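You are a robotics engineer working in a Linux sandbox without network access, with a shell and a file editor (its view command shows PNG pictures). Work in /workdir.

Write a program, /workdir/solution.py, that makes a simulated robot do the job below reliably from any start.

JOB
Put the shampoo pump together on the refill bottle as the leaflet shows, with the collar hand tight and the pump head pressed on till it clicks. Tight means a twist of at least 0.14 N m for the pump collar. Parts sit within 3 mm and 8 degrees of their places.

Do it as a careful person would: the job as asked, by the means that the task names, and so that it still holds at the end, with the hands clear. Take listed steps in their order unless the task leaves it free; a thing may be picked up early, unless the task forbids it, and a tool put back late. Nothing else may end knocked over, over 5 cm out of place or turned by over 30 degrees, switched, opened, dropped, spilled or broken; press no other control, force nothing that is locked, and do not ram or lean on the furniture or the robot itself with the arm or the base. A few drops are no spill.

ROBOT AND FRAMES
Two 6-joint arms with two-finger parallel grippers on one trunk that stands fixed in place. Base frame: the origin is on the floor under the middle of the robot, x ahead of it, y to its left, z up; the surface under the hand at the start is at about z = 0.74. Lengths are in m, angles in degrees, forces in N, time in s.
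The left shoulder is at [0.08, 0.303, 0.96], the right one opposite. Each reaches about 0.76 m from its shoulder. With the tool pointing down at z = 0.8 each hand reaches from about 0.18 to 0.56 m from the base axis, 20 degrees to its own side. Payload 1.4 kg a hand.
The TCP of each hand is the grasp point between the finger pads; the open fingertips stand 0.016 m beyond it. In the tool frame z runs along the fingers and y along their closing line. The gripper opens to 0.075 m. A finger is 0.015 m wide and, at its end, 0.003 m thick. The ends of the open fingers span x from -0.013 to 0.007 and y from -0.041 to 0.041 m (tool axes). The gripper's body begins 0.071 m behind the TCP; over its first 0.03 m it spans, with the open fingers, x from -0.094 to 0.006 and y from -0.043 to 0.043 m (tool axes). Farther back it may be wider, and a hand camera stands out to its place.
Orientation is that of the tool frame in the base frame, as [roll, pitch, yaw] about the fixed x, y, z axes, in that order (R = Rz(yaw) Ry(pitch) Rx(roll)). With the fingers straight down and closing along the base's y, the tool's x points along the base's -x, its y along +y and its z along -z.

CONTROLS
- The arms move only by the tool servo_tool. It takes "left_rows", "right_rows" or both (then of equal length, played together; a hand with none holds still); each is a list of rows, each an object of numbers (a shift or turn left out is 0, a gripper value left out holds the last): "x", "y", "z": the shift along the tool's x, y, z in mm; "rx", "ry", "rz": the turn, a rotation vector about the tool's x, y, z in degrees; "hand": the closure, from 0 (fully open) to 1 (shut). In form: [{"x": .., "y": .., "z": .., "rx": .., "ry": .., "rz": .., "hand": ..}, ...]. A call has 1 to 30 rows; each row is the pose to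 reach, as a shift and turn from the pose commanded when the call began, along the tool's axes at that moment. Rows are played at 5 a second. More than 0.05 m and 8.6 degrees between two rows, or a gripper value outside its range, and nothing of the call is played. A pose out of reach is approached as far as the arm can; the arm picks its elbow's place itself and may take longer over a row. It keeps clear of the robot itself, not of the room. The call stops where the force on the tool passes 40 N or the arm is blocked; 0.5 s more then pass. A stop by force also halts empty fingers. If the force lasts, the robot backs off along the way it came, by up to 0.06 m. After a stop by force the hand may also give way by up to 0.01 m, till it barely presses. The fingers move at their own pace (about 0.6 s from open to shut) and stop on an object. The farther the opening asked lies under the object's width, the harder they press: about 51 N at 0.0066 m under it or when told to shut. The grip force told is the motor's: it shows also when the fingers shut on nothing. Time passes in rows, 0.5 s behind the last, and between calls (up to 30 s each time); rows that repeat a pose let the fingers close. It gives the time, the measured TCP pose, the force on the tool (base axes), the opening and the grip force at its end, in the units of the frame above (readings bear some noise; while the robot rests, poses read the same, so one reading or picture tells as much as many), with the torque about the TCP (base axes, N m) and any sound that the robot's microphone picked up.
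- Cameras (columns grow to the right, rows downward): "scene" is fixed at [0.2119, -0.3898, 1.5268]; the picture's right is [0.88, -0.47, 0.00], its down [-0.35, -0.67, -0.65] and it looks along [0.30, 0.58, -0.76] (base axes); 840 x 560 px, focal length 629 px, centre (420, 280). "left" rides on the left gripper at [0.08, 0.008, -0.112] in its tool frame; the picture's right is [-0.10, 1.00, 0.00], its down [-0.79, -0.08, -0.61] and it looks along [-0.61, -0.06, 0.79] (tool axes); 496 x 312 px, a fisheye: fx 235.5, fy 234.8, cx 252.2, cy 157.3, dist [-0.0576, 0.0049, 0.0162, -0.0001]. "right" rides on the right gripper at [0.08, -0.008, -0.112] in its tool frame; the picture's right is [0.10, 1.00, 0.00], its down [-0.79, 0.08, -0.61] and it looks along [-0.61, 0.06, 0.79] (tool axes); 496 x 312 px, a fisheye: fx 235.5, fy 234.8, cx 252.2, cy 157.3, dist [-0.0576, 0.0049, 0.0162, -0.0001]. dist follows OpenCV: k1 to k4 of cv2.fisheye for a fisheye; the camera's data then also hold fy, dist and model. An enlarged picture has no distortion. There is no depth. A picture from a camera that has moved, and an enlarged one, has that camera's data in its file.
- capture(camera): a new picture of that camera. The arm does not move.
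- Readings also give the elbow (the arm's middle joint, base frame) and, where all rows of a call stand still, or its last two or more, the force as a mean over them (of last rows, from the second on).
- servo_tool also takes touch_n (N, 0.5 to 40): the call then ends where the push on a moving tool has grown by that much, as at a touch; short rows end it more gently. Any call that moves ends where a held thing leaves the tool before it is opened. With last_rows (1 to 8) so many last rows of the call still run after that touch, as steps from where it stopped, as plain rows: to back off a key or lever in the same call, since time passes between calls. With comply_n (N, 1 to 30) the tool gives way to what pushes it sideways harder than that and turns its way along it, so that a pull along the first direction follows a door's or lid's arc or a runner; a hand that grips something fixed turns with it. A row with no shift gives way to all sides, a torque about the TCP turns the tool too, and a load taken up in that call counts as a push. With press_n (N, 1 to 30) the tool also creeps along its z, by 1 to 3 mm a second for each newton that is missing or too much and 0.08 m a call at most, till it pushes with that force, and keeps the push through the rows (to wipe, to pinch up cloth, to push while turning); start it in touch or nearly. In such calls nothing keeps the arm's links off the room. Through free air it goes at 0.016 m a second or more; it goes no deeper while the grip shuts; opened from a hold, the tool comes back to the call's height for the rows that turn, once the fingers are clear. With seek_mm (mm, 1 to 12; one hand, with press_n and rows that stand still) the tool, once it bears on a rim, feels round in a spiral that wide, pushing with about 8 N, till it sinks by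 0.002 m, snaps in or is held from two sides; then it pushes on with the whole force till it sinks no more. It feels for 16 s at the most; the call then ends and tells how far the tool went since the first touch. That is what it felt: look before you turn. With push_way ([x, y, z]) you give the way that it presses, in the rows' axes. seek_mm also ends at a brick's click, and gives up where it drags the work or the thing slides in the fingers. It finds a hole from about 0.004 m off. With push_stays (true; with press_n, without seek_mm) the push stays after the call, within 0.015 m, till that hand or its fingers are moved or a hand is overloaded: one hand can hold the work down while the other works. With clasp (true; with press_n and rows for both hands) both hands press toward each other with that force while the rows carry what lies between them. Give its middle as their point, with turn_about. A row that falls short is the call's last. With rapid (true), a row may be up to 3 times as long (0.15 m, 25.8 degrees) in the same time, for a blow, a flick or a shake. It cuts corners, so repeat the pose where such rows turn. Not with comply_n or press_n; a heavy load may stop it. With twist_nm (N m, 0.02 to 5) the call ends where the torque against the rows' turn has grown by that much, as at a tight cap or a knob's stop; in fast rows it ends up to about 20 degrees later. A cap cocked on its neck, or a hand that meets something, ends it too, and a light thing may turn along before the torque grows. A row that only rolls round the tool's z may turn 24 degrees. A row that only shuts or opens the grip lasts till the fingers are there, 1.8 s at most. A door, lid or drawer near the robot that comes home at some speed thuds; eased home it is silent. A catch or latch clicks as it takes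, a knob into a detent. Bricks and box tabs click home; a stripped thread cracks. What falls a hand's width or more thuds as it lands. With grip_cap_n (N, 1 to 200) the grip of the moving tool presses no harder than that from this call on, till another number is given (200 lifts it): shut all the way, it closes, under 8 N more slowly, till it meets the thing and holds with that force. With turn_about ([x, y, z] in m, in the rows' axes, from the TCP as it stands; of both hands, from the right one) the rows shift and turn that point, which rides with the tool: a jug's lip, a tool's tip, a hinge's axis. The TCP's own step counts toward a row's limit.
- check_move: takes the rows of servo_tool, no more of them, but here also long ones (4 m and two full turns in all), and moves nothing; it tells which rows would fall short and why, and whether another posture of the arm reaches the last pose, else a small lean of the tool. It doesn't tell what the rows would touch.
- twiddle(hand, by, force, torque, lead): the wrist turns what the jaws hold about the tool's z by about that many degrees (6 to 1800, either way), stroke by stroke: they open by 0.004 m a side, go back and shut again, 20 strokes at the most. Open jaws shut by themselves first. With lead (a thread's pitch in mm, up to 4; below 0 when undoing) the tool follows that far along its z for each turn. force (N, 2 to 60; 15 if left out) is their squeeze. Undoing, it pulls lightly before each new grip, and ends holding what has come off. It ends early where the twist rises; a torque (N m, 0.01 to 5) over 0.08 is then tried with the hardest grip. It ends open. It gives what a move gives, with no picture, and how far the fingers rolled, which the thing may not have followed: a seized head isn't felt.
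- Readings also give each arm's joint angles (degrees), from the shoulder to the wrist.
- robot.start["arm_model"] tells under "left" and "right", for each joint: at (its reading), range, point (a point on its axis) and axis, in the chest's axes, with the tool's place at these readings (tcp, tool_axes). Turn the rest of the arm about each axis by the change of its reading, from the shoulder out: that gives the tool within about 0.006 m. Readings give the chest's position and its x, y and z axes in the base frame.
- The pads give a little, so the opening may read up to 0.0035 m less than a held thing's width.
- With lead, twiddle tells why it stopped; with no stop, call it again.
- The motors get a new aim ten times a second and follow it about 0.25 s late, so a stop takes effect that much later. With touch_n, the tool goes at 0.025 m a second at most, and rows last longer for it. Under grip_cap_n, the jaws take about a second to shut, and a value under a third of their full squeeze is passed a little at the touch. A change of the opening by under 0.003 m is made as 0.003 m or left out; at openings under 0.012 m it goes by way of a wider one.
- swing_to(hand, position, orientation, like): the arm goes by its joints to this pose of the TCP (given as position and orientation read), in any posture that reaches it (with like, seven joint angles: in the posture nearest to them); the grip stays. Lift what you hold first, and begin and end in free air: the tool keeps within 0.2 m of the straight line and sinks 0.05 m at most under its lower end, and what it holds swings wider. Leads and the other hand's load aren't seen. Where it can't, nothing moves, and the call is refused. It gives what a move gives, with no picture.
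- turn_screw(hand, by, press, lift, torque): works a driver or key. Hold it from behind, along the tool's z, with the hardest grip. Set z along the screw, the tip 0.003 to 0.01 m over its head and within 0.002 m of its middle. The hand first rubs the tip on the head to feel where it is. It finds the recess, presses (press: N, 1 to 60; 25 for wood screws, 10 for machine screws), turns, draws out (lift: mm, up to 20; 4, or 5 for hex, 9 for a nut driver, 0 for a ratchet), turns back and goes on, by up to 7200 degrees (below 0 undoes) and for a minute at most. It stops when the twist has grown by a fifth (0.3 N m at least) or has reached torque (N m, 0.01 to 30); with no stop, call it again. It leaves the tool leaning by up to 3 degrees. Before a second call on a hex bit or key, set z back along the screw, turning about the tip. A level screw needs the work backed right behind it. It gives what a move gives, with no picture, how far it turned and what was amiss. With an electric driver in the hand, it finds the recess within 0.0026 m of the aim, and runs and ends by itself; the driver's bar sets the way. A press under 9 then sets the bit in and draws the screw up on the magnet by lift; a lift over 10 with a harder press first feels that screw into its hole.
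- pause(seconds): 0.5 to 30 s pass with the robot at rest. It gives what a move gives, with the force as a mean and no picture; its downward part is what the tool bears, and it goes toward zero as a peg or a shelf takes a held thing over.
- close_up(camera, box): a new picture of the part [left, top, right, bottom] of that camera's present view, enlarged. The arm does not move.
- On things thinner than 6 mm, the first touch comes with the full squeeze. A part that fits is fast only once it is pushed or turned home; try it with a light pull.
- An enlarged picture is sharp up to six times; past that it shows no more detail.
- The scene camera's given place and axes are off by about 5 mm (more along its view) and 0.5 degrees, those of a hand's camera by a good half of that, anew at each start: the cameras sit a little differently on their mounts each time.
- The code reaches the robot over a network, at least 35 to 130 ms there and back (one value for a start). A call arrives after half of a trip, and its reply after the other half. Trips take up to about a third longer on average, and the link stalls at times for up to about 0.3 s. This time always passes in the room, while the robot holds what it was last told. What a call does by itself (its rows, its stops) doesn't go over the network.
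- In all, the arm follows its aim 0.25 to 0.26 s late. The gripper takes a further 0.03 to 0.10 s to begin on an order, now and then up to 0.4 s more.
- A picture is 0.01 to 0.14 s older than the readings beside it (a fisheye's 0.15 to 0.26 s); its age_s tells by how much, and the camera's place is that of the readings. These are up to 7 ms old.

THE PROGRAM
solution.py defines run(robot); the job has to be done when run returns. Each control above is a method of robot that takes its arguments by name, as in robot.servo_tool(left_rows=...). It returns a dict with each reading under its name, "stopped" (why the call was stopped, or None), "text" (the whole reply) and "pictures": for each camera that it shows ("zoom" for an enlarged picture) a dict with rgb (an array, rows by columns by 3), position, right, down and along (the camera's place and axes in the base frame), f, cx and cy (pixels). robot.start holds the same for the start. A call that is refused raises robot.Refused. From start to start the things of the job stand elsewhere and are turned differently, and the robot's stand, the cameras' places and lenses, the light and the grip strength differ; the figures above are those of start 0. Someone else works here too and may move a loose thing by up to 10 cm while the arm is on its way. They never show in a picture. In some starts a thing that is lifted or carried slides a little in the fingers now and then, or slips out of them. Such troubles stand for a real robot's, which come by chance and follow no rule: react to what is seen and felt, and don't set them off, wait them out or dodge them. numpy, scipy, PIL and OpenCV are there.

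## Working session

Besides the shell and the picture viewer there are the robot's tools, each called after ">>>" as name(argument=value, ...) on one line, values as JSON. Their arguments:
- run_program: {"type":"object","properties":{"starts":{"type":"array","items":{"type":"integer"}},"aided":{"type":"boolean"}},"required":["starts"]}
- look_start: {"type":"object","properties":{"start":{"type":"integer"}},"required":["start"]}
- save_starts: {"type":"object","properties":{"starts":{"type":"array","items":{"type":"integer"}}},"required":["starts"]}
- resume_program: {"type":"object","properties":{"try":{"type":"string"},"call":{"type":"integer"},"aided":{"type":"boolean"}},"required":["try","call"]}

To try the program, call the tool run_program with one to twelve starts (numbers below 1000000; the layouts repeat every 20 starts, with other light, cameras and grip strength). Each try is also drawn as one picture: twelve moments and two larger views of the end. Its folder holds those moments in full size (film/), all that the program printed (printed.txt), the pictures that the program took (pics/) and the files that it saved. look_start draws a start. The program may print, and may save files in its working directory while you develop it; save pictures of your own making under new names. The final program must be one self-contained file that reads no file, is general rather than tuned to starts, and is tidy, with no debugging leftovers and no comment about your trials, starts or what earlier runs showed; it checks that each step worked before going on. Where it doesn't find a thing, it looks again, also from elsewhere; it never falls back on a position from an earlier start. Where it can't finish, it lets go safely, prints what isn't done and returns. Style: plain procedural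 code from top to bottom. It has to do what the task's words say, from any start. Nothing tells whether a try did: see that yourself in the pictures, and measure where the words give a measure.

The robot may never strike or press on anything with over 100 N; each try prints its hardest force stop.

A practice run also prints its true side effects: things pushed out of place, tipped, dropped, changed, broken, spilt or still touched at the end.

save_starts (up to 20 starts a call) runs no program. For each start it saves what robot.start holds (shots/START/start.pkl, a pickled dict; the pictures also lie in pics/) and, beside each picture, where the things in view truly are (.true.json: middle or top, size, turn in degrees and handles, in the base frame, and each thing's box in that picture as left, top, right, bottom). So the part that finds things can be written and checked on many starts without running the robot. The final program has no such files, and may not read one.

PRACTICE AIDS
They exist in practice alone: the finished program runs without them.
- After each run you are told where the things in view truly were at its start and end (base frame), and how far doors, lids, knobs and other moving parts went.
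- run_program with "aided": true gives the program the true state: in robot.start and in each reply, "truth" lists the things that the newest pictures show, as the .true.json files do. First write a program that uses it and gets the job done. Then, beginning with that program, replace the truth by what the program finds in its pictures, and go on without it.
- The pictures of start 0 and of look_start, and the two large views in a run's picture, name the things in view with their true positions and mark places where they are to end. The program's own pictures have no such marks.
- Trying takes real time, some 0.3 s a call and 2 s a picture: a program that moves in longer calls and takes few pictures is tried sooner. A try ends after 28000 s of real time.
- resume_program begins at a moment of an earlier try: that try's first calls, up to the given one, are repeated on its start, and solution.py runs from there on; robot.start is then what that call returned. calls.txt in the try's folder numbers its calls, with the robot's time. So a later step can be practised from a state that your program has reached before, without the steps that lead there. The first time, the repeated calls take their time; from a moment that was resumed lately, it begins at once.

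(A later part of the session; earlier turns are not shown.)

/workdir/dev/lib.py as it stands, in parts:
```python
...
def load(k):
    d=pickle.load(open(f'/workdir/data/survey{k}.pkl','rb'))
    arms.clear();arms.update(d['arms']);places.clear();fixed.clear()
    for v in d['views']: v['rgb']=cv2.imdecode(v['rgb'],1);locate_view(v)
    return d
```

```bash
cd /workdir && cut -c1-240 runs/013_start6/log.txt | sed -n 151,200p; for k in 3 11 13 8; do echo == $k; grep -A32 "CHECKPOINT spring" runs/013_start$k/log.txt | cut -c1-200 | grep -v "TRUTH bottle\|refit\|candidate"; done
```

```text
260 424s refit collar 0.60 [ 2.31  2.02 -0.36 -0.84 -2.34 -0.18]
262 426s refit collar 0.57 [ 0.21  0.44 -0.09  0.3   0.05  0.09]
263 428s at grasp [ 0.04 -1.22 -0.92 -0.11  0.2   0.07]
264 430s gripped 44.80 19.70
267 441s watch True 17 [  2.93  32.69  97.15  54.8   21.41 -38.11]
269 441s measure collar {collar: 0.73, barrel: 0.88} held [-0.59  1.08  1.64  0.9   0.85 -0.23] base [-1.43  1.21 -1.54 -0.03  0.03  0.  ]
269 441s   miss [-0.76  0.77 -5.47] 1.41
272 443s measure collar {collar: 0.73, barrel: 0.83} held [ 0.04 -0.05 -0.17 -0.01 -0.03  0.02] base [ 0.15  0.22  0.38 -0.    0.02  0.  ]
272 443s   miss [-1.38 -0.04  0.68] 0.10
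275 446s measure collar {collar: 0.66, barrel: 0.82} held [-0.01  0.16  0.08  0.34  0.07  0.05] base [ 0.13  0.44 -0.63 -0.02  0.02 -0.  ]
275 446s   miss [-0.97 -0.64 -1.32] 0.38
281 453s measure collar {collar: 0.66, barrel: 0.81} held [ 0.05 -0.16 -0.2  -0.14 -0.   -0.01] base [ 0.11  0.02  0.3  -0.01  0.01  0.  ]
281 453s   miss [0.05 0.4  2.15] 0.32
284 457s measure collar {collar: 0.78, barrel: 0.34} held [  1.89  -3.84   0.79 -10.8   -5.35   1.36] base [ 7.01  3.11 -0.9  -0.61 -0.29  0.  ]
284 457s PROBLEM the barrel is not where it was
296 489s   candidate bottle <[384.1   4.1 737. ] z[0. 0. 1.] y49> 0.18 <[382.1   5.  739.7] z[0. 0. 1.] y49> 0.68
296 489s found bottle <[382.1   5.  739.7] z[0. 0. 1.] y49> 0.68
296 489s    TRUTH bottle [390.  10. 801.] tilt 0 yaw -105.00 z [  0. 122.] age 0 err [-0.89 -1.48 -0.3 ] tilt 0.00 
299 501s watch True 18 [  3.44  32.13  98.8   52.23  21.51 -36.67]
301 501s measure collar {collar: 0.86, barrel: 0.89} held [  1.83  -3.71   1.48 -11.03  -5.58  -0.16] base [ 1.1   4.45  1.59 -0.05  0.1  -0.  ]
301 501s   miss [1.46 3.88 1.39] 12.55
304 504s measure collar {collar: 0.79, barrel: 0.85} held [ 0.32 -0.51 -0.33 -0.95 -0.6   0.25] base [ 1.48 -2.01 -0.4   0.02  0.03 -0.  ]
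304 504s   miss [ 0.37 -1.52  0.73] 1.38
307 506s measure collar {collar: 0.78, barrel: 0.90} held [-0.02 -0.11 -0.27  0.11  0.28 -0.15] base [-0.3   0.43 -0.62 -0.04  0.02 -0.  ]
307 506s   miss [-0.47  0.48 -0.39] 0.20
310 511s measure collar {collar: 0.84, barrel: 0.56} held [-0.29  0.83  0.7   1.17  0.22  0.1 ] base [ 0.69  0.15 -1.31 -0.01  0.03 -0.  ]
310 511s   lowered to 117.00 <[ 12.5   4.9 140.8] z[-0.09 -0.03  1.  ] y-89> off 10.38 [0.00, 1.50, 8.30]
310 511s    TRUTH collar [387.  24. 899.] tilt 5 yaw -56.00 z [138. 179.] age 0 
310 511s    TRUTH bottle [390.  10. 801.] tilt 0 yaw -105.00 z [  0. 122.] age 0 err [ 2.42  1.78 -1.05] tilt 0.00 
313 513s measure collar {collar: 0.78, barrel: 0.75} held [ 0.28 -0.87 -0.94 -1.46 -0.26 -0.14] base [-0.06 -0.73  2.01 -0.    0.03  0.  ]
313 513s   miss [ 2.56 -8.38  4.68] 4.09
317 517s measure collar {collar: 0.76, barrel: 0.92} held [-0.03  0.08  0.21  0.11  0.    0.01] base [ 0.02 -0.99 -0.28  0.01  0.   -0.  ]
317 517s   miss [-0.13 -0.37 -0.36] 0.03
320 522s measure collar {collar: 0.78, barrel: 0.59} held [-0.01  0.19  0.47  0.01 -0.24  0.14] base [ 0.21  0.   -2.03 -0.01  0.03  0.  ]
320 522s   lowered to 117.00 <[ 11.9   4.1 140.7] z[-0.07 -0.02  1.  ] y-89> off 10.21 [0.90, 0.40, 7.70]
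320 522s    TRUTH collar [388.  22. 898.] tilt 5 yaw -55.00 z [138. 179.] age 0 
320 522s    TRUTH bottle [390.  10. 801.] tilt 0 yaw -105.00 z [  0. 122.] age 0 err [ 2.77  0.06 -1.35] tilt 0.00 
323 523s measure collar {collar: 0.80, barrel: 0.74} held [ 0.04 -0.24 -0.46 -0.4   0.06 -0.12] base [ 0.11 -0.34  2.25 -0.02  0.03 -0.  ]
323 523s   miss [ 1.73 -7.99  4.4 ] 3.91
328 529s measure collar {collar: 0.79, barrel: 0.87} held [ 0.03 -0.09  0.08 -0.19 -0.09  0.01] base [ 0.2  -1.03 -0.2   0.01  0.01 -0.  ]
328 529s   miss [ 0.32 -0.86  0.21] 0.33
331 533s measure collar {collar: 0.80, barrel: 0.54} held [ 0.01  0.26  0.59  0.19 -0.24  0.22] base [ 0.16  0.07 -1.9  -0.01  0.03  0.  ]
331 533s   lowered to 117.00 <[ 11.1   3.3 140.5] z[-0.07 -0.01  1.  ] y-88> off 9.24 [0.20, 1.60, 8.60]
331 533s    TRUTH collar [389.  20. 898.] tilt 4 yaw -55.00 z [138. 179.] age 0 
331 533s    TRUTH bottle [390.  10. 801.] tilt 0 yaw -105.00 z [  0. 122.] age 0 err [ 3.39 -1.21 -1.2 ] tilt 0.00 
334 535s measure collar {collar: 0.82, barrel: 0.72} held [ 0.02 -0.31 -0.74 -0.51  0.02 -0.18] base [ 0.15  0.11  1.97 -0.02  0.03 -0.  ]
334 535s   miss [ 2.2  -7.13  4.26] 3.81
340 543s measure collar {collar: 0.81, barrel: 0.90} held [ 0.03 -0.16  0.12 -0.25 -0.01 -0.07] base [-0.64  0.01 -0.15 -0.01 -0.    0.  ]
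340 543s   miss [-0.57  0.34 -0.  ] 0.38
343 548s measure collar {collar: 0.76, barrel: 0.27} held [-0.1  -0.05  0.01 -0.31  0.11 -0.2 ] base [ 4.79  3.11  0.39 -0.15  0.71  0.03]
== 3
490 823s CHECKPOINT spring
492 835s grasp piston 15.28 [right, <[-7.9  2.1 49.2] z[ 0.62 -0.17 -0.77] y165>, 11.80, 27.80]
498 846s at grasp [-1.28 -0.46 -2.87 -0.09  0.2   0.16]
499 848s gripped 11.00 22.90
502 858s watch True 25 [ 13.51  29.37 103.92  25.67  23.61  -9.96]
504 858s measure piston {piston: 0.91, barrel: 0.86} held [ 0.22 -0.03  0.07  0.43 -0.14  0.02] base [-4.24  2.32 -1.22 -0.09  0.15 -0.  ]
504 858s   miss [-5.17  2.46 -4.76] 0.36
507 859s measure piston {piston: 0.89, barrel: 0.88} held [ 0.01  0.09 -0.07  0.03  0.01 -0.01] base [-0.06  0.03 -0.02 -0.02  0.06  0.  ]
507 859s   miss [-0.38 -0.48 -0.39] 0.21
510 863s measure piston {piston: 0.89, barrel: 0.86} held [ 0.11 -0.19 -0.03 -0.23 -0.23  0.19] base [ 0.35 -0.37 -0.65 -0.03  0.19  0.  ]
510 863s   lowered to 125.00 <[  1.   -0.2 124.7] z[0. 0. 1.] y0> off 1.04 [0.20, 0.50, 1.60]
510 863s    TRUTH piston [372.   7. 890.] tilt 1 yaw 144.00 z [125. 175.] age 0 
515 868s inspect piston {piston: 0.93, barrel: 0.90} <[  0.7  -0.3 124.6] z[-0.   -0.01  1.  ] y0> base [ 0.2  -0.24  0.71 -0.02  0.2  -0.  ]
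515 868s    TRUTH piston [372.   7. 890.] tilt 0 yaw 144.00 z [125. 175.] age 0 err [-0.36  1.87  1.88] tilt 0.65 
515 868s CHECKPOINT piston
517 876s grasp collar 15.50 [right, <[-3.2 -0.9 28.2] z[ 0.33  0.09 -0.94] y-165>, 45.80, 61.80]
523 887s at grasp [ 0.59 -0.59 -1.25  0.05  0.05 -0.17]
524 889s gripped 44.30 15.40
527 901s watch True 10 [  5.09  29.4  101.09  51.46  21.96 -34.06]
529 901s measure collar {collar: 0.86, barrel: 0.84} held [ 0.14 -0.4   0.35 -1.08 -0.05 -0.19] base [-1.66  1.35 -0.31  0.    0.14 -0.  ]
529 901s   miss [ 0.13  0.89 -4.27] 0.81
532 904s measure collar {collar: 0.84, barrel: 0.91} held [-0.13  0.45 -0.06  0.96  0.36 -0.01] base [ 0.84 -0.96 -0.64 -0.03  0.12 -0.  ]
532 904s   miss [ 0.8  -2.16 -2.1 ] 1.13
537 910s measure collar {collar: 0.86, barrel: 0.88} held [-0.02  0.08 -0.08  0.02  0.01 -0.  ] base [-0.54  0.48  0.29 -0.02  0.01 -0.  ]
537 910s   miss [-0.36  0.21  1.94] 0.27
540 914s measure collar {collar: 0.80, barrel: 0.30} held [-0.01  0.18 -0.09  0.16  0.05  0.01] base [ 5.63  3.11 -2.39 -0.61 -0.3   0.  ]
540 914s PROBLEM the barrel is not where it was
== 11
329 525s CHECKPOINT spring
331 538s grasp piston 10.68 [right, <[10.1  2.7 45.9] z[-0.84 -0.22 -0.5 ] y15>, 11.80, 22.80]
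337 549s at grasp [-1.95  0.83 -1.32  0.28  0.06  0.16]
338 551s gripped 11.00 20.20
342 567s watch True 15 [  5.82  29.15 101.72  46.32  19.37 -36.32]
344 567s measure piston {piston: 0.83, barrel: 0.69} held [ 1.49  0.83 -0.03  1.08 -1.47 -0.25] base [-0.72  2.56 -0.75  0.01 -0.07  0.  ]
344 567s   miss [-1.45 -1.11 -3.2 ] 1.78
349 572s measure piston {piston: 0.84, barrel: 0.71} held [-0.11  0.02 -0.06  0.07  0.04 -0.04] base [ 0.31 -0.72  0.01  0.03 -0.02  0.  ]
349 572s   miss [ 0.06 -1.39  0.7 ] 0.12
355 580s measure piston {piston: 0.82, barrel: 0.72} held [-0.17 -0.05  0.05  0.04 -0.06 -0.01] base [ 0.7  -0.66  0.02  0.02 -0.01 -0.  ]
355 580s   miss [ 0.88 -0.82  0.18] 0.12
358 583s measure piston {piston: 0.90, barrel: 0.80} held [ 0.14  0.01 -0.14 -0.02  0.03 -0.  ] base [-0.09  0.88 -0.4   0.03 -0.03 -0.  ]
358 583s   lowered to 125.00 <[  0.7   0.3 124.8] z[-0. -0.  1.] y105> off 0.79 [-0.40, -0.20, 1.40]
358 583s    TRUTH piston [385.  -6. 890.] tilt 0 yaw -60.00 z [125. 175.] age 0 
363 588s inspect piston {piston: 0.92, barrel: 0.81} <[  0.5   0.2 124.8] z[0. 0. 1.] y0> base [ 0.69 -0.31  0.75  0.06 -0.07  0.  ]
363 588s    TRUTH piston [385.  -6. 890.] tilt 0 yaw -60.00 z [125. 175.] age 0 err [-2.53  0.74  0.37] tilt 0.08 
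363 588s CHECKPOINT piston
365 596s grasp collar 15.50 [right, <[ 3.3 -0.  28.2] z[-0.34  0.   -0.94] y-0>, 45.80, 61.80]
371 607s at grasp [ 0.07  0.26 -0.98 -0.02 -0.06  0.13]
372 609s gripped 45.40 16.30
375 623s watch True 10 [ 23.06 -18.99 152.6  -13.96  56.68 -14.26]
377 623s measure collar {collar: 0.77, barrel: 0.73} held [-0.71 -0.26  0.16 -0.61 -0.21  0.52] base [ 1.67 -0.39 -1.   -0.01 -0.03  0.  ]
377 623s   miss [ 3.39 -3.17 -1.02] 0.51
380 624s measure collar {collar: 0.80, barrel: 0.80} held [-0.01 -0.04 -0.06 -0.03  0.08  0.05] base [ 0.09  0.    0.38  0.   -0.02 -0.  ]
380 624s   miss [ 0.62 -0.14  2.3 ] 0.46
383 627s measure collar {collar: 0.81, barrel: 0.83} held [-0.2   0.19  0.13  0.57  0.22 -0.36] base [-0.68  0.46 -0.18 -0.02 -0.02  0.  ]
383 627s   miss [-0.27 -1.08  1.34] 0.73
== 13
548 913s CHECKPOINT spring
550 923s grasp piston 15.94 [right, <[ 0.9 -0.5 52.5] z[-0.15  0.09 -0.98] y150>, 11.80, 27.80]
556 932s at grasp [-1.13 -0.55 -0.14  0.24  0.06  0.22]
557 934s gripped 11.00 22.10
560 946s watch True 8 [  3.31  30.39  99.07  52.8   21.25 -43.31]
562 946s measure piston {piston: 0.83, barrel: 0.80} held [ 2.04 -1.18  1.1  -1.03 -1.79  0.01] base [ 2.13 -0.18  0.5  -0.07  0.14 -0.  ]
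562 946s   miss [-1.79  1.44 -4.52] 2.05
567 951s measure piston {piston: 0.83, barrel: 0.80} held [ 0.1  -0.11  0.28 -0.03  0.13  0.03] base [-1.46  1.19  0.06 -0.03  0.   -0.  ]
567 951s   miss [-2.07  1.28  0.25] 0.31
570 953s measure piston {piston: 0.84, barrel: 0.78} held [0.   0.02 0.07 0.03 0.04 0.01] base [-0.62  0.27  0.01 -0.03  0.01  0.  ]
570 953s   miss [-0.77  0.27  0.23] 0.12
573 956s measure piston {piston: 0.88, barrel: 0.82} held [-0.24  0.16  0.15  0.2   0.33 -0.01] base [ 0.18  0.33 -0.73  0.    0.06  0.  ]
573 956s   lowered to 125.00 <[ -0.6   0.3 125.1] z[-0.   -0.01  1.  ] y105> off 0.63 [0.70, 0.80, 3.10]
573 956s    TRUTH piston [393.   9. 890.] tilt 1 yaw 52.00 z [125. 175.] age 0 
578 960s inspect piston {piston: 0.93, barrel: 0.81} <[ -0.7   0.3 125. ] z[ 0.01 -0.03  1.  ] y0> base [-0.12 -0.29  0.32  0.01  0.09  0.  ]
578 960s    TRUTH piston [394.   9. 890.] tilt 0 yaw 52.00 z [125. 175.] age 0 err [ 1.3  -0.19  3.17] tilt 1.51 
578 960s CHECKPOINT piston
580 971s grasp collar 14.98 [right, <[-0.  -5.3 26.7] z[ 0.    0.64 -0.77] y-90>, 45.80, 61.80]
586 980s at grasp [-0.62  0.72 -3.08 -0.14  0.06  0.04]
587 982s gripped 45.00 15.90
590 994s watch True 9 [  4.07   3.72 141.27 -10.01  28.99   8.12]
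592 994s measure collar {collar: 0.83, barrel: 0.81} held [ 0.27  0.14 -0.09  0.18 -0.44 -0.2 ] base [-0.25  2.26 -0.51 -0.04  0.15 -0.  ]
592 994s   miss [0.19 1.   2.63] 0.24
595 997s measure collar {collar: 0.89, barrel: 0.80} held [-0.09  0.01 -0.   -0.14  0.06  0.09] base [-0.08 -0.07 -0.98  0.01  0.12  0.  ]
595 997s   miss [ 1.42 -0.46  0.3 ] 0.33
599 1000s measure collar {collar: 0.89, barrel: 0.82} held [-0.07  0.03 -0.02  0.03  0.01 -0.02] base [ 0.98 -0.98  0.72  0.02  0.06 -0.  ]
599 1000s   miss [ 1.05 -1.13  1.67] 0.25
== 8
215 331s CHECKPOINT spring
218 347s grasp piston 15.89 [right, <[ 0.7  0.7 52.5] z[-0.12 -0.12 -0.98] y-135>, 11.80, 27.80]
224 357s at grasp [-1.49 -0.58 -0.25  0.08  0.07  0.2 ]
225 360s gripped 11.00 21.00
228 373s watch True 22 [ 13.81  29.8  103.32  23.89  24.16 -12.75]
230 373s measure piston {piston: 0.92, barrel: 0.86} held [-0.5   2.18  0.27  2.14  0.66  0.06] base [-0.48  3.66 -0.09 -0.1  -0.02 -0.  ]
230 373s   miss [ 0.56  1.89 -1.44] 2.16
236 380s measure piston {piston: 0.89, barrel: 0.80} held [-0.02  0.09  0.14  0.03  0.03 -0.01] base [ 0.38 -0.5  -0.08 -0.    0.01  0.  ]
236 380s   miss [ 0.3  -0.92 -1.17] 0.25
239 384s measure piston {piston: 0.76, barrel: 0.81} held [ 0.45 -0.87  0.22 -1.1  -0.6   0.07] base [ 0.69 -0.32 -0.51 -0.01  0.02 -0.  ]
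239 384s   lowered to 125.00 <[ -0.4  -0.8 124.7] z[0.01 0.02 1.  ] y-150> off 0.93 [2.00, 1.70, 4.50]
239 384s    TRUTH piston [390.   5. 890.] tilt 0 yaw 134.00 z [125. 175.] age 0 
244 388s inspect piston {piston: 0.89, barrel: 0.85} <[ -0.6  -0.5 124.8] z[0.01 0.01 1.  ] y0> base [ 0.9  -0.75  1.6  -0.05 -0.   -0.  ]
244 388s    TRUTH piston [390.   4. 890.] tilt 0 yaw 134.00 z [125. 175.] age 0 err [0.12 0.48 0.49] tilt 0.89 
244 388s CHECKPOINT piston
246 397s grasp collar 14.98 [left, <[-4.6 -2.6 26.7] z[ 0.56  0.32 -0.77] y-150>, 45.80, 61.80]
252 406s at grasp [-1.29  0.45 -1.19 -0.02  0.12 -0.19]
253 409s gripped 44.40 19.80
256 419s watch True 27 [10.69 46.62 86.23 46.05 16.66 13.06]
258 419s measure collar {collar: 0.94, barrel: 0.82} held [-0.33 -0.05  0.18 -0.16  0.22  0.25] base [-1.33 -2.1   0.52 -0.02  0.02 -0.  ]
258 419s   miss [-2.98 -1.06  1.03] 0.48
261 422s measure collar {collar: 0.94, barrel: 0.80} held [-0.19 -0.01  0.02 -0.04  0.1   0.15] base [-0.31 -0.17 -0.82 -0.11  0.04  0.  ]
261 422s   miss [-0.   -0.87  0.46] 0.26
264 427s measure collar {collar: 0.81, barrel: 0.33} held [0.1  0.21 0.   0.04 0.   0.01] base [-4.34  1.74  1.35  0.34 -0.57 -0.01]
264 427s PROBLEM the barrel is not where it was
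276 457s found bottle <[376.3  18.  740.3] z[-0. -0.  1.] y119> 0.72
```

```bash
cd /workdir && cat dev/mont.py; ls runs/013_start6/ov | grep jpg | sed -n '/0269/,/0322/p' | tr '\n' ' '; python3 dev/mont.py 400 "013s6:0281_fit*" "013s6:0284_fit*" "013s6:0310_fit*"
```

```text
import cv2,sys,glob,numpy as np
size=int(sys.argv[1]);cols=1560//size;ims=[]
for pat in sys.argv[2:]:
    r,rest=pat.split(':');r,k=r.split('s')
    for c in rest.split(','):
      for f in sorted(glob.glob(f'/workdir/runs/{int(r):03d}_start{k}/ov/{c.zfill(4) if c.isdigit() else c}*.jpg')):
        im=cv2.imread(f);h=im.shape[0]
        for i in range(im.shape[1]//h):
            t=cv2.resize(im[:,i*h:(i+1)*h],(size,size),interpolation=cv2.INTER_AREA)
            cv2.putText(t,f's{k} '+f.split('/')[-1][:-4],(3,12),0,.4,(255,255,255),1);ims.append(t)
while len(ims)%cols: ims.append(np.zeros_like(ims[0]))
cv2.imwrite('/workdir/pics/v.png',np.vstack([np.hstack(ims[i:i+cols]) for i in range(0,len(ims),cols)]))
0269_fit_collar_barrel.jpg 0272_fit_collar_barrel.jpg 0275_fit_collar_barrel.jpg 0281_fit_collar_barrel.jpg 0284_fit_collar_barrel.jpg 0296_find_bottle.jpg 0301_fit_collar_barrel.jpg 0304_fit_collar_barrel.jpg 0307_fit_collar_barrel.jpg 0310_fit_collar_barrel.jpg 0313_fit_collar_barrel.jpg 0317_fit_collar_barrel.jpg 0320_fit_collar_barrel.jpg 0323_fit_collar_barrel.jpg 0328_fit_collar_barrel.jpg 0331_fit_collar_barrel.jpg 0334_fit_collar_barrel.jpg 0340_fit_collar_barrel.jpg 0343_fit_collar_barrel.jpg 0355_find_bottle.jpg 0360_fit_collar_barrel.jpg 0363_fit_collar_barrel.jpg 0366_fit_collar_barrel.jpg 0369_fit_collar_barrel.jpg 0374_fit_collar_barrel.jpg 0377_fit_collar_barrel.jpg 0380_fit_collar_barrel.jpg 0387_fit_collar_barrel.jpg 0390_fit_collar_barrel.jpg 0393_fit_collar_barrel.jpg 0396_fit_collar_barrel.jpg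 0400_fit_collar_barrel.jpg 0403_fit_collar_barrel.jpg 0415_find_bottle.jpg 0420_fit_collar_barrel.jpg 0423_fit_collar_barrel.jpg 0426_fit_collar_barrel.jpg 0429_fit_collar_barrel.jpg 0433_fit_collar_barrel.jpg 0438_fit_collar_barrel.jpg 0441_fit_collar_barrel.jpg 0444_fit_collar_barrel.jpg 0448_fit_collar_barrel.jpg 0451_fit_collar_barrel.jpg 0454_fit_collar_barrel.jpg 0458_fit_collar_barrel.jpg 0461_fit_collar_barrel.jpg 0464_fit_collar_barrel.jpg 0468_fit_collar_barrel.jpg 0471_fit_collar_barrel.jpg 0484_find_bottle.jpg 0489_fit_collar_barrel.jpg 0492_fit_collar_barrel.jpg 0498_fit_collar_barrel.jpg 0501_fit_collar_barrel.jpg 0504_fit_collar_barrel.jpg 0507_fit_collar_barrel.jpg 0511_fit_collar_barrel.jpg 0514_fit_collar_barrel.jpg 0517_fit_collar_barrel.jpg 0521_fit_collar_barrel.jpg 0524_fit_collar_barrel.jpg 0527_fit_collar_barrel.jpg 0530_fit_collar_barrel.jpg 0533_fit_collar_barrel.jpg 0536_fit_collar_barrel.jpg 0539_fit_collar_barrel.jpg 0544_fit_collar_barrel.jpg 0547_fit_collar_barrel.jpg 
```

View /workdir/pics/v.png

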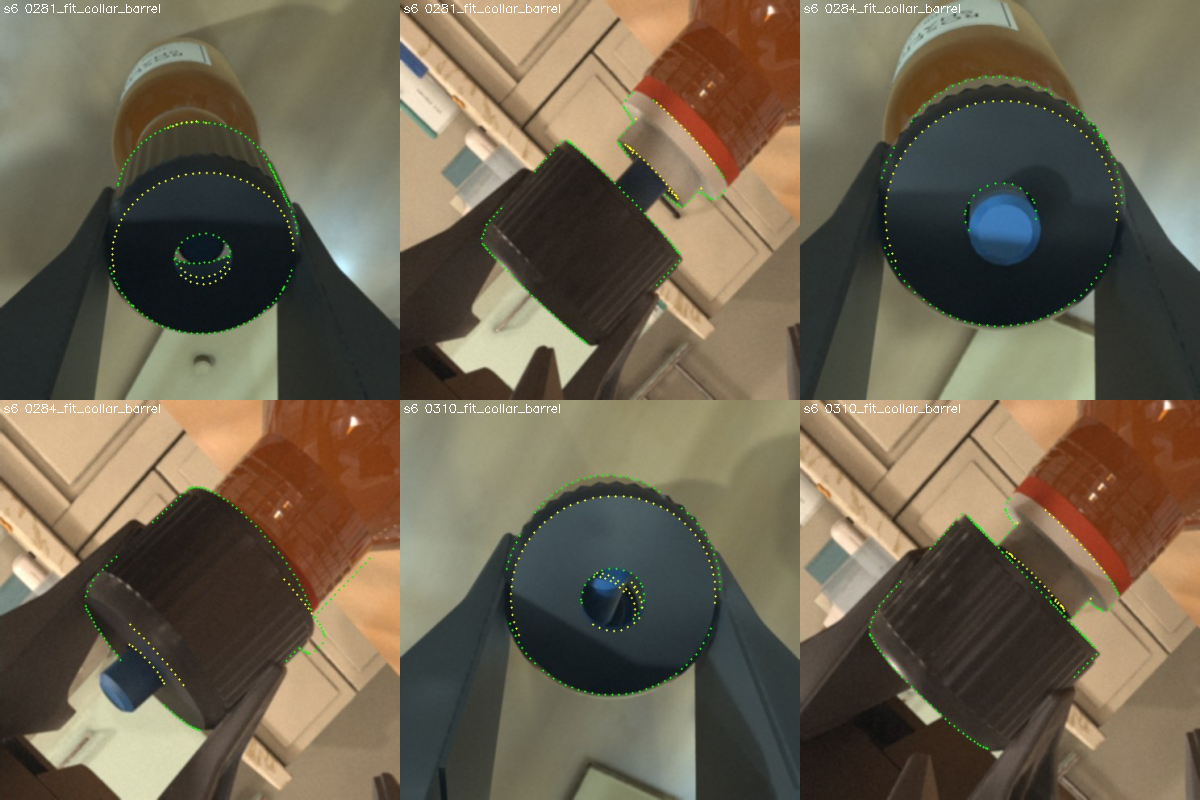

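```bash
cd /workdir && for k in 11 13; do echo == $k; grep -B8 -m1 "PROBLEM the barrel is not" runs/013_start$k/log.txt | cut -c1-200 ; done; python3 - <<'EOF'
import pickle,glob,numpy as np
for k,c in ((6,284),(3,540),(8,264)):
    for f in glob.glob(f'runs/013_start{k}/ov/{c:04d}*.pkl'):
        d=pickle.load(open(f,'rb'));print(k,{n:(t['centre'],t['tilt'],t['foot_top_z']) for n,t in d['truth'].items() if n in('pump collar','refill bottle','piston','pump barrel')})
EOF
for k in 3 11 13 8 7 4 1; do echo == $k; grep "PROBLEM\|CHECKPOINT\|SAID\|REFUSED" runs/013_start$k/log.txt | cut -c1-150 | head -24; done
```

```text
== 11
377 623s   miss [ 3.39 -3.17 -1.02] 0.51
380 624s measure collar {collar: 0.80, barrel: 0.80} held [-0.01 -0.04 -0.06 -0.03  0.08  0.05] base [ 0.09  0.    0.38  0.   -0.02 -0.  ]
380 624s   miss [ 0.62 -0.14  2.3 ] 0.46
383 627s measure collar {collar: 0.81, barrel: 0.83} held [-0.2   0.19  0.13  0.57  0.22 -0.36] base [-0.68  0.46 -0.18 -0.02 -0.02  0.  ]
383 627s   miss [-0.27 -1.08  1.34] 0.73
387 631s measure collar {collar: 0.80, barrel: 0.82} held [-0.    0.03 -0.    0.06 -0.02 -0.05] base [-0.2   0.43  0.01 -0.01 -0.01 -0.  ]
387 631s   miss [-0.39  0.82  1.45] 0.20
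390 635s measure collar {collar: 0.83, barrel: 0.35} held [-0.11 -0.02  0.07 -0.01  0.06  0.04] base [-2.27 -5.37  5.43 -0.23  0.15 -0.  ]
390 635s PROBLEM the barrel is not where it was
== 13
592 994s   miss [0.19 1.   2.63] 0.24
595 997s measure collar {collar: 0.89, barrel: 0.80} held [-0.09  0.01 -0.   -0.14  0.06  0.09] base [-0.08 -0.07 -0.98  0.01  0.12  0.  ]
595 997s   miss [ 1.42 -0.46  0.3 ] 0.33
599 1000s measure collar {collar: 0.89, barrel: 0.82} held [-0.07  0.03 -0.02  0.03  0.01 -0.02] base [ 0.98 -0.98  0.72  0.02  0.06 -0.  ]
599 1000s   miss [ 1.05 -1.13  1.67] 0.25
604 1006s measure collar {collar: 0.90, barrel: 0.78} held [ 0.04  0.01  0.02  0.02  0.   -0.01] base [ 0.2  -0.56 -0.21  0.01  0.04  0.  ]
604 1006s   miss [ 0.14 -0.82  1.37] 0.14
607 1011s measure collar {collar: 0.93, barrel: 0.34} held [-2.79  0.12  0.29  0.01  5.59  0.74] base [ 6.36  3.64  2.06 -1.05  0.03  0.01]
607 1011s PROBLEM the barrel is not where it was
6 {'refill bottle': ([0.389, 0.01, 0.801], 0, [0.74, 0.862]), 'pump barrel': ([0.39, 0.012, 0.813], 0, [0.748, 0.879]), 'piston': ([0.387, 0.016, 0.89], 16, [0.863, 0.917]), 'pump collar': ([0.387, 0.017, 0.886], 10, [0.864, 0.907])}
3 {'refill bottle': ([0.371, 0.007, 0.801], 0, [0.74, 0.862]), 'pump barrel': ([0.372, 0.007, 0.813], 0, [0.748, 0.879]), 'piston': ([0.372, 0.007, 0.89], 0, [0.865, 0.915]), 'pump collar': ([0.372, 0.007, 0.88], 1, [0.862, 0.898])}
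8 {'refill bottle': ([0.39, 0.004, 0.801], 0, [0.74, 0.863]), 'pump barrel': ([0.39, 0.004, 0.814], 0, [0.748, 0.879]), 'piston': ([0.39, 0.004, 0.89], 0, [0.865, 0.915]), 'pump collar': ([0.389, 0.004, 0.875], 1, [0.857, 0.893])}
== 3
82 54s CHECKPOINT survey
96 114s CHECKPOINT reach
158 193s PROBLEM the seal does not go in
190 243s CHECKPOINT seal
228 330s CHECKPOINT barrel
258 392s CHECKPOINT ball
357 593s PROBLEM the spring does not go in
427 699s PROBLEM the spring does not go in
490 823s CHECKPOINT spring
515 868s CHECKPOINT piston
540 914s PROBLEM the barrel is not where it was
578 990s PROBLEM the barrel is not where it was
677 1136s PROBLEM the collar does not go in
703 1186s PROBLEM the barrel is not where it was
780 1299s PROBLEM the collar does not go in
787 1317s    SAID servo_tool heard: thud | stopped in row 7 (right hand): the held thing left the tool; the commanded pose is now the measured one
== 11
82 56s CHECKPOINT survey
96 119s CHECKPOINT reach
117 161s CHECKPOINT seal
146 220s CHECKPOINT barrel
176 281s CHECKPOINT ball
262 415s PROBLEM the spring does not go in
329 525s CHECKPOINT spring
363 588s CHECKPOINT piston
390 635s PROBLEM the barrel is not where it was
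483 761s PROBLEM the collar does not go in
565 871s PROBLEM the collar does not go in
649 986s PROBLEM the collar does not go in
745 1111s PROBLEM the collar does not go in
== 13
82 52s CHECKPOINT survey
97 118s CHECKPOINT reach
122 161s CHECKPOINT seal
154 221s CHECKPOINT barrel
182 293s CHECKPOINT ball
291 485s PROBLEM the spring does not go in
381 614s PROBLEM the spring does not go in
508 847s PROBLEM the spring does not go in
548 913s CHECKPOINT spring
578 960s CHECKPOINT piston
607 1011s PROBLEM the barrel is not where it was
640 1071s PROBLEM the barrel is not where it was
670 1125s PROBLEM the barrel is not where it was
714 1200s PROBLEM the barrel is not where it was
778 1294s PROBLEM the barrel is not where it was
== 8
82 55s CHECKPOINT survey
96 117s CHECKPOINT reach
126 165s CHECKPOINT seal
151 214s CHECKPOINT barrel
177 258s CHECKPOINT ball
215 331s CHECKPOINT spring
244 388s CHECKPOINT piston
264 427s PROBLEM the barrel is not where it was
356 557s PROBLEM the collar does not go in
403 625s PROBLEM the barrel is not where it was
505 767s PROBLEM the collar does not go in
525 809s PROBLEM the barrel is not where it was
== 7
82 55s CHECKPOINT survey
96 118s CHECKPOINT reach
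100 130s PROBLEM the seal is not where it was
167 250s CHECKPOINT seal
205 342s CHECKPOINT barrel
235 398s CHECKPOINT ball
242 415s PROBLEM the spring is not where it was
263 466s PROBLEM the spring is not where it was
283 516s PROBLEM the spring is not where it was
303 565s PROBLEM the spring is not where it was
323 616s PROBLEM the spring is not where it was
== 4
82 53s CHECKPOINT survey
96 115s CHECKPOINT reach
136 174s PROBLEM the seal is not in its place
251 450s PROBLEM the seal is nowhere to be seen
349 637s PROBLEM the seal is nowhere to be seen
445 842s PROBLEM the seal is nowhere to be seen
541 1043s PROBLEM the seal is nowhere to be seen
== 1
82 60s CHECKPOINT survey
96 124s CHECKPOINT reach
153 195s PROBLEM the seal does not go in
190 256s PROBLEM the seal is not in its place
279 462s    SAID servo_tool the left forearm leant on something, up to 10 N
280 463s    SAID servo_tool the left forearm leant on something, up to 13 N
282 463s REFUSED servo_tool row 1 steps farther than a row can; nothing moved
282 463s PROBLEM row 1 steps farther than a row can; nothing moved
285 467s    SAID servo_tool the left forearm leant on something, up to 21 N | stops so far: 1 | stopped in row 7 (left hand): the arm was blocked; the
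287 474s    SAID servo_tool stops so far: 1
288 475s    SAID servo_tool stops so far: 1
289 478s    SAID servo_tool stops so far: 1
291 483s    SAID servo_tool stops so far: 1
293 486s    SAID servo_tool stops so far: 1
295 490s    SAID servo_tool stops so far: 1
296 492s    SAID servo_tool stops so far: 1
298 496s    SAID servo_tool stops so far: 1
300 500s    SAID servo_tool stops so far: 1
302 504s    SAID servo_tool stops so far: 1
304 508s    SAID servo_tool stops so far: 1
306 513s    SAID servo_tool stops so far: 1
308 520s    SAID servo_tool stops so far: 1
309 526s    SAID servo_tool stops so far: 1
311 533s    SAID servo_tool stops so far: 1
```

```bash
cd /workdir && echo == 3; sed -n '/CHECKPOINT reach/,/PROBLEM/p' runs/013_start3/log.txt | cut -c1-200 | head -50; echo == 1;  sed -n '/CHECKPOINT reach/,/not in its place/p' runs/013_start1/log.txt | cut -c1-200 | grep -v "TRUTH bottle"| tail -62; echo == 4; sed -n '/CHECKPOINT reach/,/not in its place/p' runs/013_start4/log.txt | cut -c1-200 | tail -32
```

```text
== 3
96 114s CHECKPOINT reach
97 118s grasp seal 15.54 [left, <[-0.9  0.5 20.5] z[ 0. -0. -1.] y150>, 37, 53.00]
100 125s refit seal 0.94 [-0.68  0.6  -0.    0.05  0.17 -0.  ]
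102 127s refit seal 0.91 [-0.23 -0.55 -0.37 -0.16  0.11  0.  ]
103 129s at grasp [-0.27  0.68 -0.27 -0.29  0.09  0.36]
104 131s gripped 35.90 6.90
107 143s watch True 11 [ 10.32  46.33 135.92 -75.49  21.42  82.18]
109 143s measure seal {seal: 0.86, bottle: 0.46} held [-0.03 -0.5  -0.76  1.49 -1.28 -0.26] base [-1.09  1.17  2.05  0.02 -0.01 -0.  ]
109 143s   miss [ 0.91  3.99 -2.35] 1.52
113 147s measure seal {seal: 0.87, bottle: 0.63} held [ 0.09  0.17 -0.16  0.41 -0.15 -0.01] base [ 0.07 -0.26 -0.12  0.01  0.01  0.  ]
113 147s   miss [-0.45 -0.22  0.14] 0.47
116 150s measure seal {seal: 0.88, bottle: 0.46} held [-0.25 -0.36  0.59 -0.37  0.42  0.05] base [ 0.67  0.91 -1.85 -0.    0.   -0.  ]
116 150s   lowered to 116.00 <[ -1.4   0.4 120.7] z[ 0.01 -0.    1.  ] y-1> off 1.43 [2.00, -0.50, 4.80]
116 150s    TRUTH seal [370.   7. 864.] tilt 0 yaw -103.00 z [118. 129.] age 0 
116 150s    TRUTH bottle [370.   7. 801.] tilt 0 yaw -77.00 z [  0. 122.] age 0 err [ 0.09  1.24 -0.14] tilt 0.00 
119 152s measure seal {seal: 0.86, bottle: 0.59} held [ 0.46  0.61 -1.21  0.89 -0.61 -0.16] base [ 1.38 -0.55  1.51  0.03  0.03 -0.  ]
119 152s   miss [-0.43  1.05  0.43] 0.63
123 155s measure seal {seal: 0.89, bottle: 0.65} held [ 0.05  0.06  0.11  0.1  -0.07 -0.02] base [-1.87  0.17 -0.24  0.02 -0.    0.  ]
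123 155s   miss [-1.99  0.27  0.71] 0.21
129 163s measure seal {seal: 0.87, bottle: 0.59} held [-0.    0.04 -0.05  0.16 -0.06  0.03] base [-0.17 -0.04  0.06  0.02  0.01  0.  ]
129 163s   miss [ 0.4  -0.21  1.07] 0.20
132 166s measure seal {seal: 0.81, bottle: 0.55} held [-0.33 -0.56  0.7  -1.02  0.65  0.02] base [ 0.85  1.02 -1.7  -0.01 -0.01  0.  ]
132 166s   lowered to 116.00 <[ -2.   -0.1 120.7] z[ 0.02 -0.01  1.  ] y-1> off 2.00 [0.30, -1.00, 3.70]
132 166s    TRUTH seal [371.   7. 864.] tilt 1 yaw -103.00 z [118. 130.] age 0 
132 166s    TRUTH bottle [370.   7. 801.] tilt 0 yaw -77.00 z [  0. 122.] age 0 err [ 0.33  1.73 -0.51] tilt 0.00 
135 168s measure seal {seal: 0.88, bottle: 0.58} held [ 0.32  0.61 -0.83  1.14 -0.6  -0.01] base [ 0.66 -0.48  1.86  0.05  0.05  0.  ]
135 168s   miss [0.09 0.45 2.47] 0.27
138 171s measure seal {seal: 0.81, bottle: 0.53} held [-0.38 -0.65  1.02 -1.18  0.67  0.03] base [-0.85  0.34 -1.82  0.01 -0.    0.  ]
138 171s   lowered to 116.00 <[ -1.3  -0.3 121. ] z[ 0.02 -0.01  1.  ] y-1> off 1.36 [-0.50, 0.40, 4.20]
138 171s    TRUTH seal [371.   7. 864.] tilt 1 yaw -103.00 z [118. 130.] age 0 
138 171s    TRUTH bottle [370.   7. 801.] tilt 0 yaw -77.00 z [  0. 122.] age 0 err [ 0.24  1.45 -0.47] tilt 0.00 
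141 173s measure seal {seal: 0.87, bottle: 0.58} held [ 0.32  0.47 -0.84  0.64 -0.51 -0.09] base [-0.34 -0.34  1.62  0.09  0.05 -0.  ]
141 173s   miss [-1.08  0.36  3.69] 0.40
148 183s measure seal {seal: 0.88, bottle: 0.63} held [ 0.07  0.17 -0.07  0.35 -0.16  0.02] base [-0.45 -0.35 -0.04  0.02  0.01  0.  ]
148 183s   miss [-0.4  -0.78  0.57] 0.40
151 186s measure seal {seal: 0.82, bottle: 0.46} held [-0.3  -0.53  0.63 -0.91  0.62  0.01] base [ 0.65  0.9  -0.91 -0.01 -0.   -0.  ]
151 186s   lowered to 116.00 <[ -2.   -0.  119.9] z[ 0.02 -0.01  1.  ] y-1> off 2.02 [2.00, -1.60, 5.80]
151 186s    TRUTH seal [371.   6. 864.] tilt 1 yaw -103.00 z [118. 130.] age 0 
151 186s    TRUTH bottle [370.   7. 801.] tilt 0 yaw -77.00 z [  0. 122.] age 0 err [0.22 1.45 0.2 ] tilt 0.00 
154 188s measure seal {seal: 0.85, bottle: 0.60} held [ 0.35  0.59 -0.78  1.14 -0.73 -0.04] base [ 0.05 -0.17  0.9   0.06  0.04  0.  ]
154 188s   miss [-0.21  0.81  1.94] 0.05
157 191s measure seal {seal: 0.81, bottle: 0.58} held [-0.35 -0.63  0.87 -1.21  0.69  0.01] base [ 0.25  0.53 -1.74  0.01 -0.    0.  ]
157 191s   lowered to 116.00 <[ -2.   -0.4 120.8] z[ 0.02 -0.01  1.  ] y-1> off 2.06 [0.20, -0.80, 3.70]
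157 191s    TRUTH seal [371.   7. 864.] tilt 1 yaw -103.00 z [118. 130.] age 0 
157 191s    TRUTH bottle [370.   7. 801.] tilt 0 yaw -77.00 z [  0. 122.] age 0 err [ 0.6   1.65 -0.64] tilt 0.00 
158 193s PROBLEM the seal does not go in
== 1
96 124s CHECKPOINT reach
97 130s grasp seal 14.24 [left, <[-4.9  4.9 18.4] z[ 0.35 -0.35 -0.87] y135>, 37, 53.00]
100 136s refit seal 0.96 [-0.17  0.78 -0.69  0.1  -0.11  0.  ]
102 138s refit seal 0.99 [-1.01 -2.46 -1.05  0.02  0.18 -0.05]
103 140s at grasp [-1.23  0.23 -1.69  0.08 -0.03 -0.01]
104 142s gripped 35.60 9.70
107 154s watch True 9 [  3.8   31.72 102.5   47.67  17.14 -38.98]
109 154s measure seal {seal: 0.84, bottle: 0.71} held [ 0.36  0.51 -0.41  1.15  1.97 -1.47] base [ 0.42 -1.6   0.99 -0.05  0.03  0.  ]
109 154s   miss [ 2.41 -1.85  0.45] 2.57
113 158s measure seal {seal: 0.83, bottle: 0.72} held [-0.04 -0.04  0.05  0.05 -0.   -0.02] base [ 0.66  0.46 -0.01 -0.02  0.02  0.  ]
113 158s   miss [0.36 0.57 1.87] 0.13
116 161s measure seal {seal: 0.88, bottle: 0.51} held [-0.37 -0.2   0.25 -0.13  0.11  0.02] base [ 0.12  0.39 -2.16  0.03  0.02  0.  ]
116 161s   lowered to 116.00 <[ -0.7  -0.5 120. ] z[0.   0.01 1.  ] y-1> off 0.85 [-0.90, -1.60, 3.70]
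116 161s    TRUTH seal [379.   6. 864.] tilt 1 yaw 109.00 z [118. 129.] age 0 
119 163s measure seal {seal: 0.85, bottle: 0.75} held [ 0.5   0.25 -0.37  0.13 -0.12 -0.02] base [ 0.76  0.03  2.28 -0.09  0.06 -0.  ]
119 163s   miss [ 0.22 -0.35  5.4 ] 0.30
123 167s measure seal {seal: 0.86, bottle: 0.69} held [ 0.08  0.02 -0.01 -0.02 -0.01  0.02] base [-0.42 -0.23 -0.56 -0.01 -0.   -0.  ]
123 167s   miss [-0.73 -0.31 -0.69] 0.10
126 170s measure seal {seal: 0.87, bottle: 0.53} held [-0.08 -0.11  0.07 -0.01 -0.31  0.14] base [-1.15 -1.07 -1.95  0.01  0.01 -0.  ]
126 170s   lowered to 116.00 <[  0.1  -0.6 119.8] z[-0.    0.01  1.  ] y-1> off 0.63 [-0.80, 0.80, 3.80]
126 170s    TRUTH seal [380.   7. 863.] tilt 1 yaw 109.00 z [118. 129.] age 0 
129 172s measure seal {seal: 0.82, bottle: 0.71} held [ 0.18  0.14 -0.08  0.14 -0.1  -0.05] base [ 0.31 -0.04  2.53 -0.08  0.04  0.  ]
129 172s   miss [-1.08  0.41  3.95] 0.47
134 178s measure seal {seal: 0.86, bottle: 0.73} held [-0.23 -0.13  0.09 -0.01  0.1  -0.03] base [ 0.29  0.62 -0.32 -0.02  0.01  0.  ]
134 178s   miss [0.47 0.63 0.36] 0.13
137 181s measure seal {seal: 0.92, bottle: 0.55} held [-0.37 -0.18  0.27 -0.15  0.1   0.03] base [ 0.3   0.44 -1.77 -0.    0.01  0.  ]
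137 181s   lowered to 116.00 <[ -0.7   0.1 119.6] z[ 0. -0.  1.] y-1> off 0.72 [0.50, -2.10, 5.20]
137 181s    TRUTH seal [379.   6. 863.] tilt 0 yaw 109.00 z [118. 129.] age 0 
140 183s measure seal {seal: 0.84, bottle: 0.74} held [ 0.48  0.26 -0.33  0.13 -0.16 -0.01] base [ 0.22 -0.1   1.87 -0.09  0.04 -0.  ]
140 183s   miss [ 1.23 -0.75  3.98] 0.50
143 185s measure seal {seal: 0.81, bottle: 0.73} held [-0.14 -0.06  0.13  0.08  0.04 -0.07] base [ 0.03  0.15  0.04 -0.02  0.01  0.  ]
143 185s   miss [0.63 0.   0.98] 0.45
146 188s measure seal {seal: 0.85, bottle: 0.47} held [-0.11 -0.12  0.03 -0.17  0.07  0.09] base [-0.69 -0.54 -2.27  0.01  0.01  0.  ]
146 188s   lowered to 116.00 <[ -0.3  -0.7 119.9] z[0.01 0.01 1.  ] y-1> off 0.79 [-0.20, -1.20, 4.40]
146 188s    TRUTH seal [380.   6. 864.] tilt 1 yaw 109.00 z [118. 129.] age 0 
149 190s measure seal {seal: 0.84, bottle: 0.72} held [ 0.2   0.16 -0.11  0.13 -0.12 -0.04] base [ 0.57  0.33  2.25 -0.08  0.04 -0.  ]
149 190s   miss [ 0.03 -0.67  3.76] 0.12
152 193s measure seal {seal: 0.91, bottle: 0.48} held [-0.13 -0.13  0.06 -0.13  0.09  0.05] base [-0.61 -0.41 -1.96 -0.    0.    0.  ]
152 193s   lowered to 116.00 <[ -0.7  -0.2 119.9] z[0.01 0.   1.  ] y-1> off 0.70 [0.20, 0.40, 3.50]
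152 193s    TRUTH seal [379.   6. 864.] tilt 1 yaw 109.00 z [118. 129.] age 0 
153 195s PROBLEM the seal does not go in
165 219s   candidate bottle <[382.4   1.7 740. ] z[0. 0. 1.] y106> 0.20 <[381.    2.4 741.9] z[ 0.01 -0.    1.  ] y106> 0.65
165 219s found bottle <[381.    2.4 741.9] z[ 0.01 -0.    1.  ] y106> 0.65
168 232s watch True 10 [  4.24  31.55 102.69  46.47  17.41 -37.58]
170 232s measure seal {seal: 0.86, bottle: 0.71} held [ 0.35  0.19 -0.24  0.06 -0.19  0.04] base [-0.13 -3.92 -0.38  0.04  0.01  0.  ]
170 232s   miss [ 0.52 -2.61 -3.52] 0.25
177 242s measure seal {seal: 0.84, bottle: 0.71} held [-0.32 -0.15  0.23  0.04  0.03 -0.05] base [ 0.51  0.82  0.61 -0.01  0.02  0.  ]
177 242s   miss [ 1.69 -0.28  1.29] 0.46
182 248s measure seal {seal: 0.82, bottle: 0.70} held [-0.02  0.01  0.05  0.03 -0.01 -0.02] base [ 0.23 -0.08 -0.07 -0.01  0.01  0.  ]
182 248s   miss [ 0.45 -0.5   1.11] 0.16
185 251s measure seal {seal: 0.92, bottle: 0.49} held [-0.21 -0.12  0.12 -0.11  0.1   0.02] base [-0.59 -0.25 -1.63 -0.05 -0.02 -0.  ]
185 251s   lowered to 116.00 <[ -0.7  -0.5 119.2] z[ 0. -0.  1.] y-0> off 0.87 [0.30, -0.90, 5.20]
185 251s    TRUTH seal [379.   6. 863.] tilt 0 yaw 110.00 z [118. 129.] age 0 
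190 256s inspect seal {seal: 0.91, bottle: 0.64} <[ -0.1  -0.7 118.6] z[ 0.   -0.01  1.  ] y0> base [ 0.12  0.58 -0.45  0.01  0.09 -0.  ]
190 256s    TRUTH seal [379.   6. 861.] tilt 0 yaw 111.00 z [116. 127.] age 0 err [-0.29 -1.22  3.49] tilt 0.55 
190 256s PROBLEM the seal is not in its place
== 4
96 115s CHECKPOINT reach
102 128s   candidate seal <[508.1 201.1 745.6] z[0.05 0.09 0.99] y165> 0.33 <[508.3 202.5 746.8] z[-0.02  0.    1.  ] y165> 0.65
102 128s   candidate seal <[506.5 202.7 758.5] z[ 0.16 -0.09 -0.98] y124> 0.33 <[508.1 202.7 756.3] z[ 0.1  -0.12 -0.99] y125> 0.32
102 128s found seal <[508.3 202.5 746.8] z[-0.02  0.    1.  ] y165> 0.65
102 128s    TRUTH seal [512. 200. 753.] tilt 0 yaw 0.00 z [ 8. 19.] age 0 err [ 1.65  0.48 -0.67] tilt 0.92 
103 133s grasp seal 14.23 [left, <[ 1.  -0.3 20.5] z[-0.  0. -1.] y-15>, 37, 53.00]
106 140s refit seal 0.90 [-0.46 -1.08  0.48 -0.18  0.36 -0.  ]
108 142s refit seal 0.95 [ 0.23  1.96  0.52 -0.03  0.22 -0.  ]
109 144s at grasp [-1.72  0.13 -1.71  0.09  0.6   0.08]
110 146s gripped 36.80 6.00
113 157s watch True 10 [ 11.17  31.36 107.01  22.01  19.1  -17.17]
115 157s measure seal {seal: 0.85, bottle: 0.70} held [ 0.24 -0.07 -0.39  0.15 -0.1  -0.24] base [-1.84  0.69  1.39 -0.07  0.01 -0.  ]
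115 157s   miss [-1.66 -0.49 -0.35] 0.60
118 158s measure seal {seal: 0.83, bottle: 0.58} held [-0.06 -0.05  0.06  0.23  0.01 -0.01] base [ 1.01  0.43 -0.1  -0.01  0.02  0.  ]
118 158s   miss [0.97 0.99 1.31] 0.24
122 162s measure seal {seal: 0.83, bottle: 0.64} held [-0.01  0.01  0.12 -0.    0.03  0.01] base [ 0.09  0.45  0.17 -0.    0.02  0.  ]
122 162s   miss [0.37 0.39 1.33] 0.23
125 165s measure seal {seal: 0.84, bottle: 0.53} held [-0.26 -0.27  0.45 -0.49  0.44  0.  ] base [ 0.11 -0.15 -2.43  0.01 -0.   -0.  ]
125 165s   lowered to 116.00 <[ -0.   -0.3 120.3] z[ 0.01 -0.01  1.  ] y150> off 0.28 [1.50, -1.20, 3.90]
125 165s    TRUTH seal [384.   1. 864.] tilt 1 yaw 77.00 z [118. 130.] age 0 
125 165s    TRUTH bottle [384.   2. 801.] tilt 0 yaw -95.00 z [  0. 122.] age 0 err [-0.03  0.62 -1.45] tilt 0.00 
128 167s measure seal {seal: 0.84, bottle: 0.58} held [ 0.27  0.26 -0.51  0.27 -0.43  0.  ] base [ 0.25  0.77  2.42 -0.01  0.    0.  ]
128 167s   miss [-0.09  0.83  4.01] 0.54
131 169s measure seal {seal: 0.92, bottle: 0.61} held [ 0.52  0.54  0.82  5.46 -5.32 -0.03] base [-0.79 -1.34 -0.87  0.01 -0.02 -0.  ]
131 169s   lowered to 116.00 <[  0.2  -0.4 119. ] z[-0.09  0.1   0.99] y150> off 0.44 [2.60, -1.40, 6.10]
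131 169s    TRUTH seal [384.   2. 864.] tilt 8 yaw 77.00 z [115. 133.] age 0 
131 169s    TRUTH bottle [384.   2. 801.] tilt 0 yaw -95.00 z [  0. 122.] age 0 err [-0.61  0.04  0.09] tilt 0.00 
136 174s inspect seal {seal: 0.81, bottle: 0.56} <[  0.4   0.2 118.5] z[ 0. -0.  1.] y-0> base [-0.17  0.34 -0.76  0.   -0.03  0.  ]
136 174s    TRUTH seal [383.   2. 862.] tilt 0 yaw 76.00 z [116. 127.] age 0 err [0.14 0.43 2.13] tilt 0.21 
136 174s    TRUTH bottle [384.   2. 801.] tilt 0 yaw -95.00 z [  0. 122.] age 0 err [-0.81  0.38 -0.67] tilt 0.00 
136 174s PROBLEM the seal is not in its place
```

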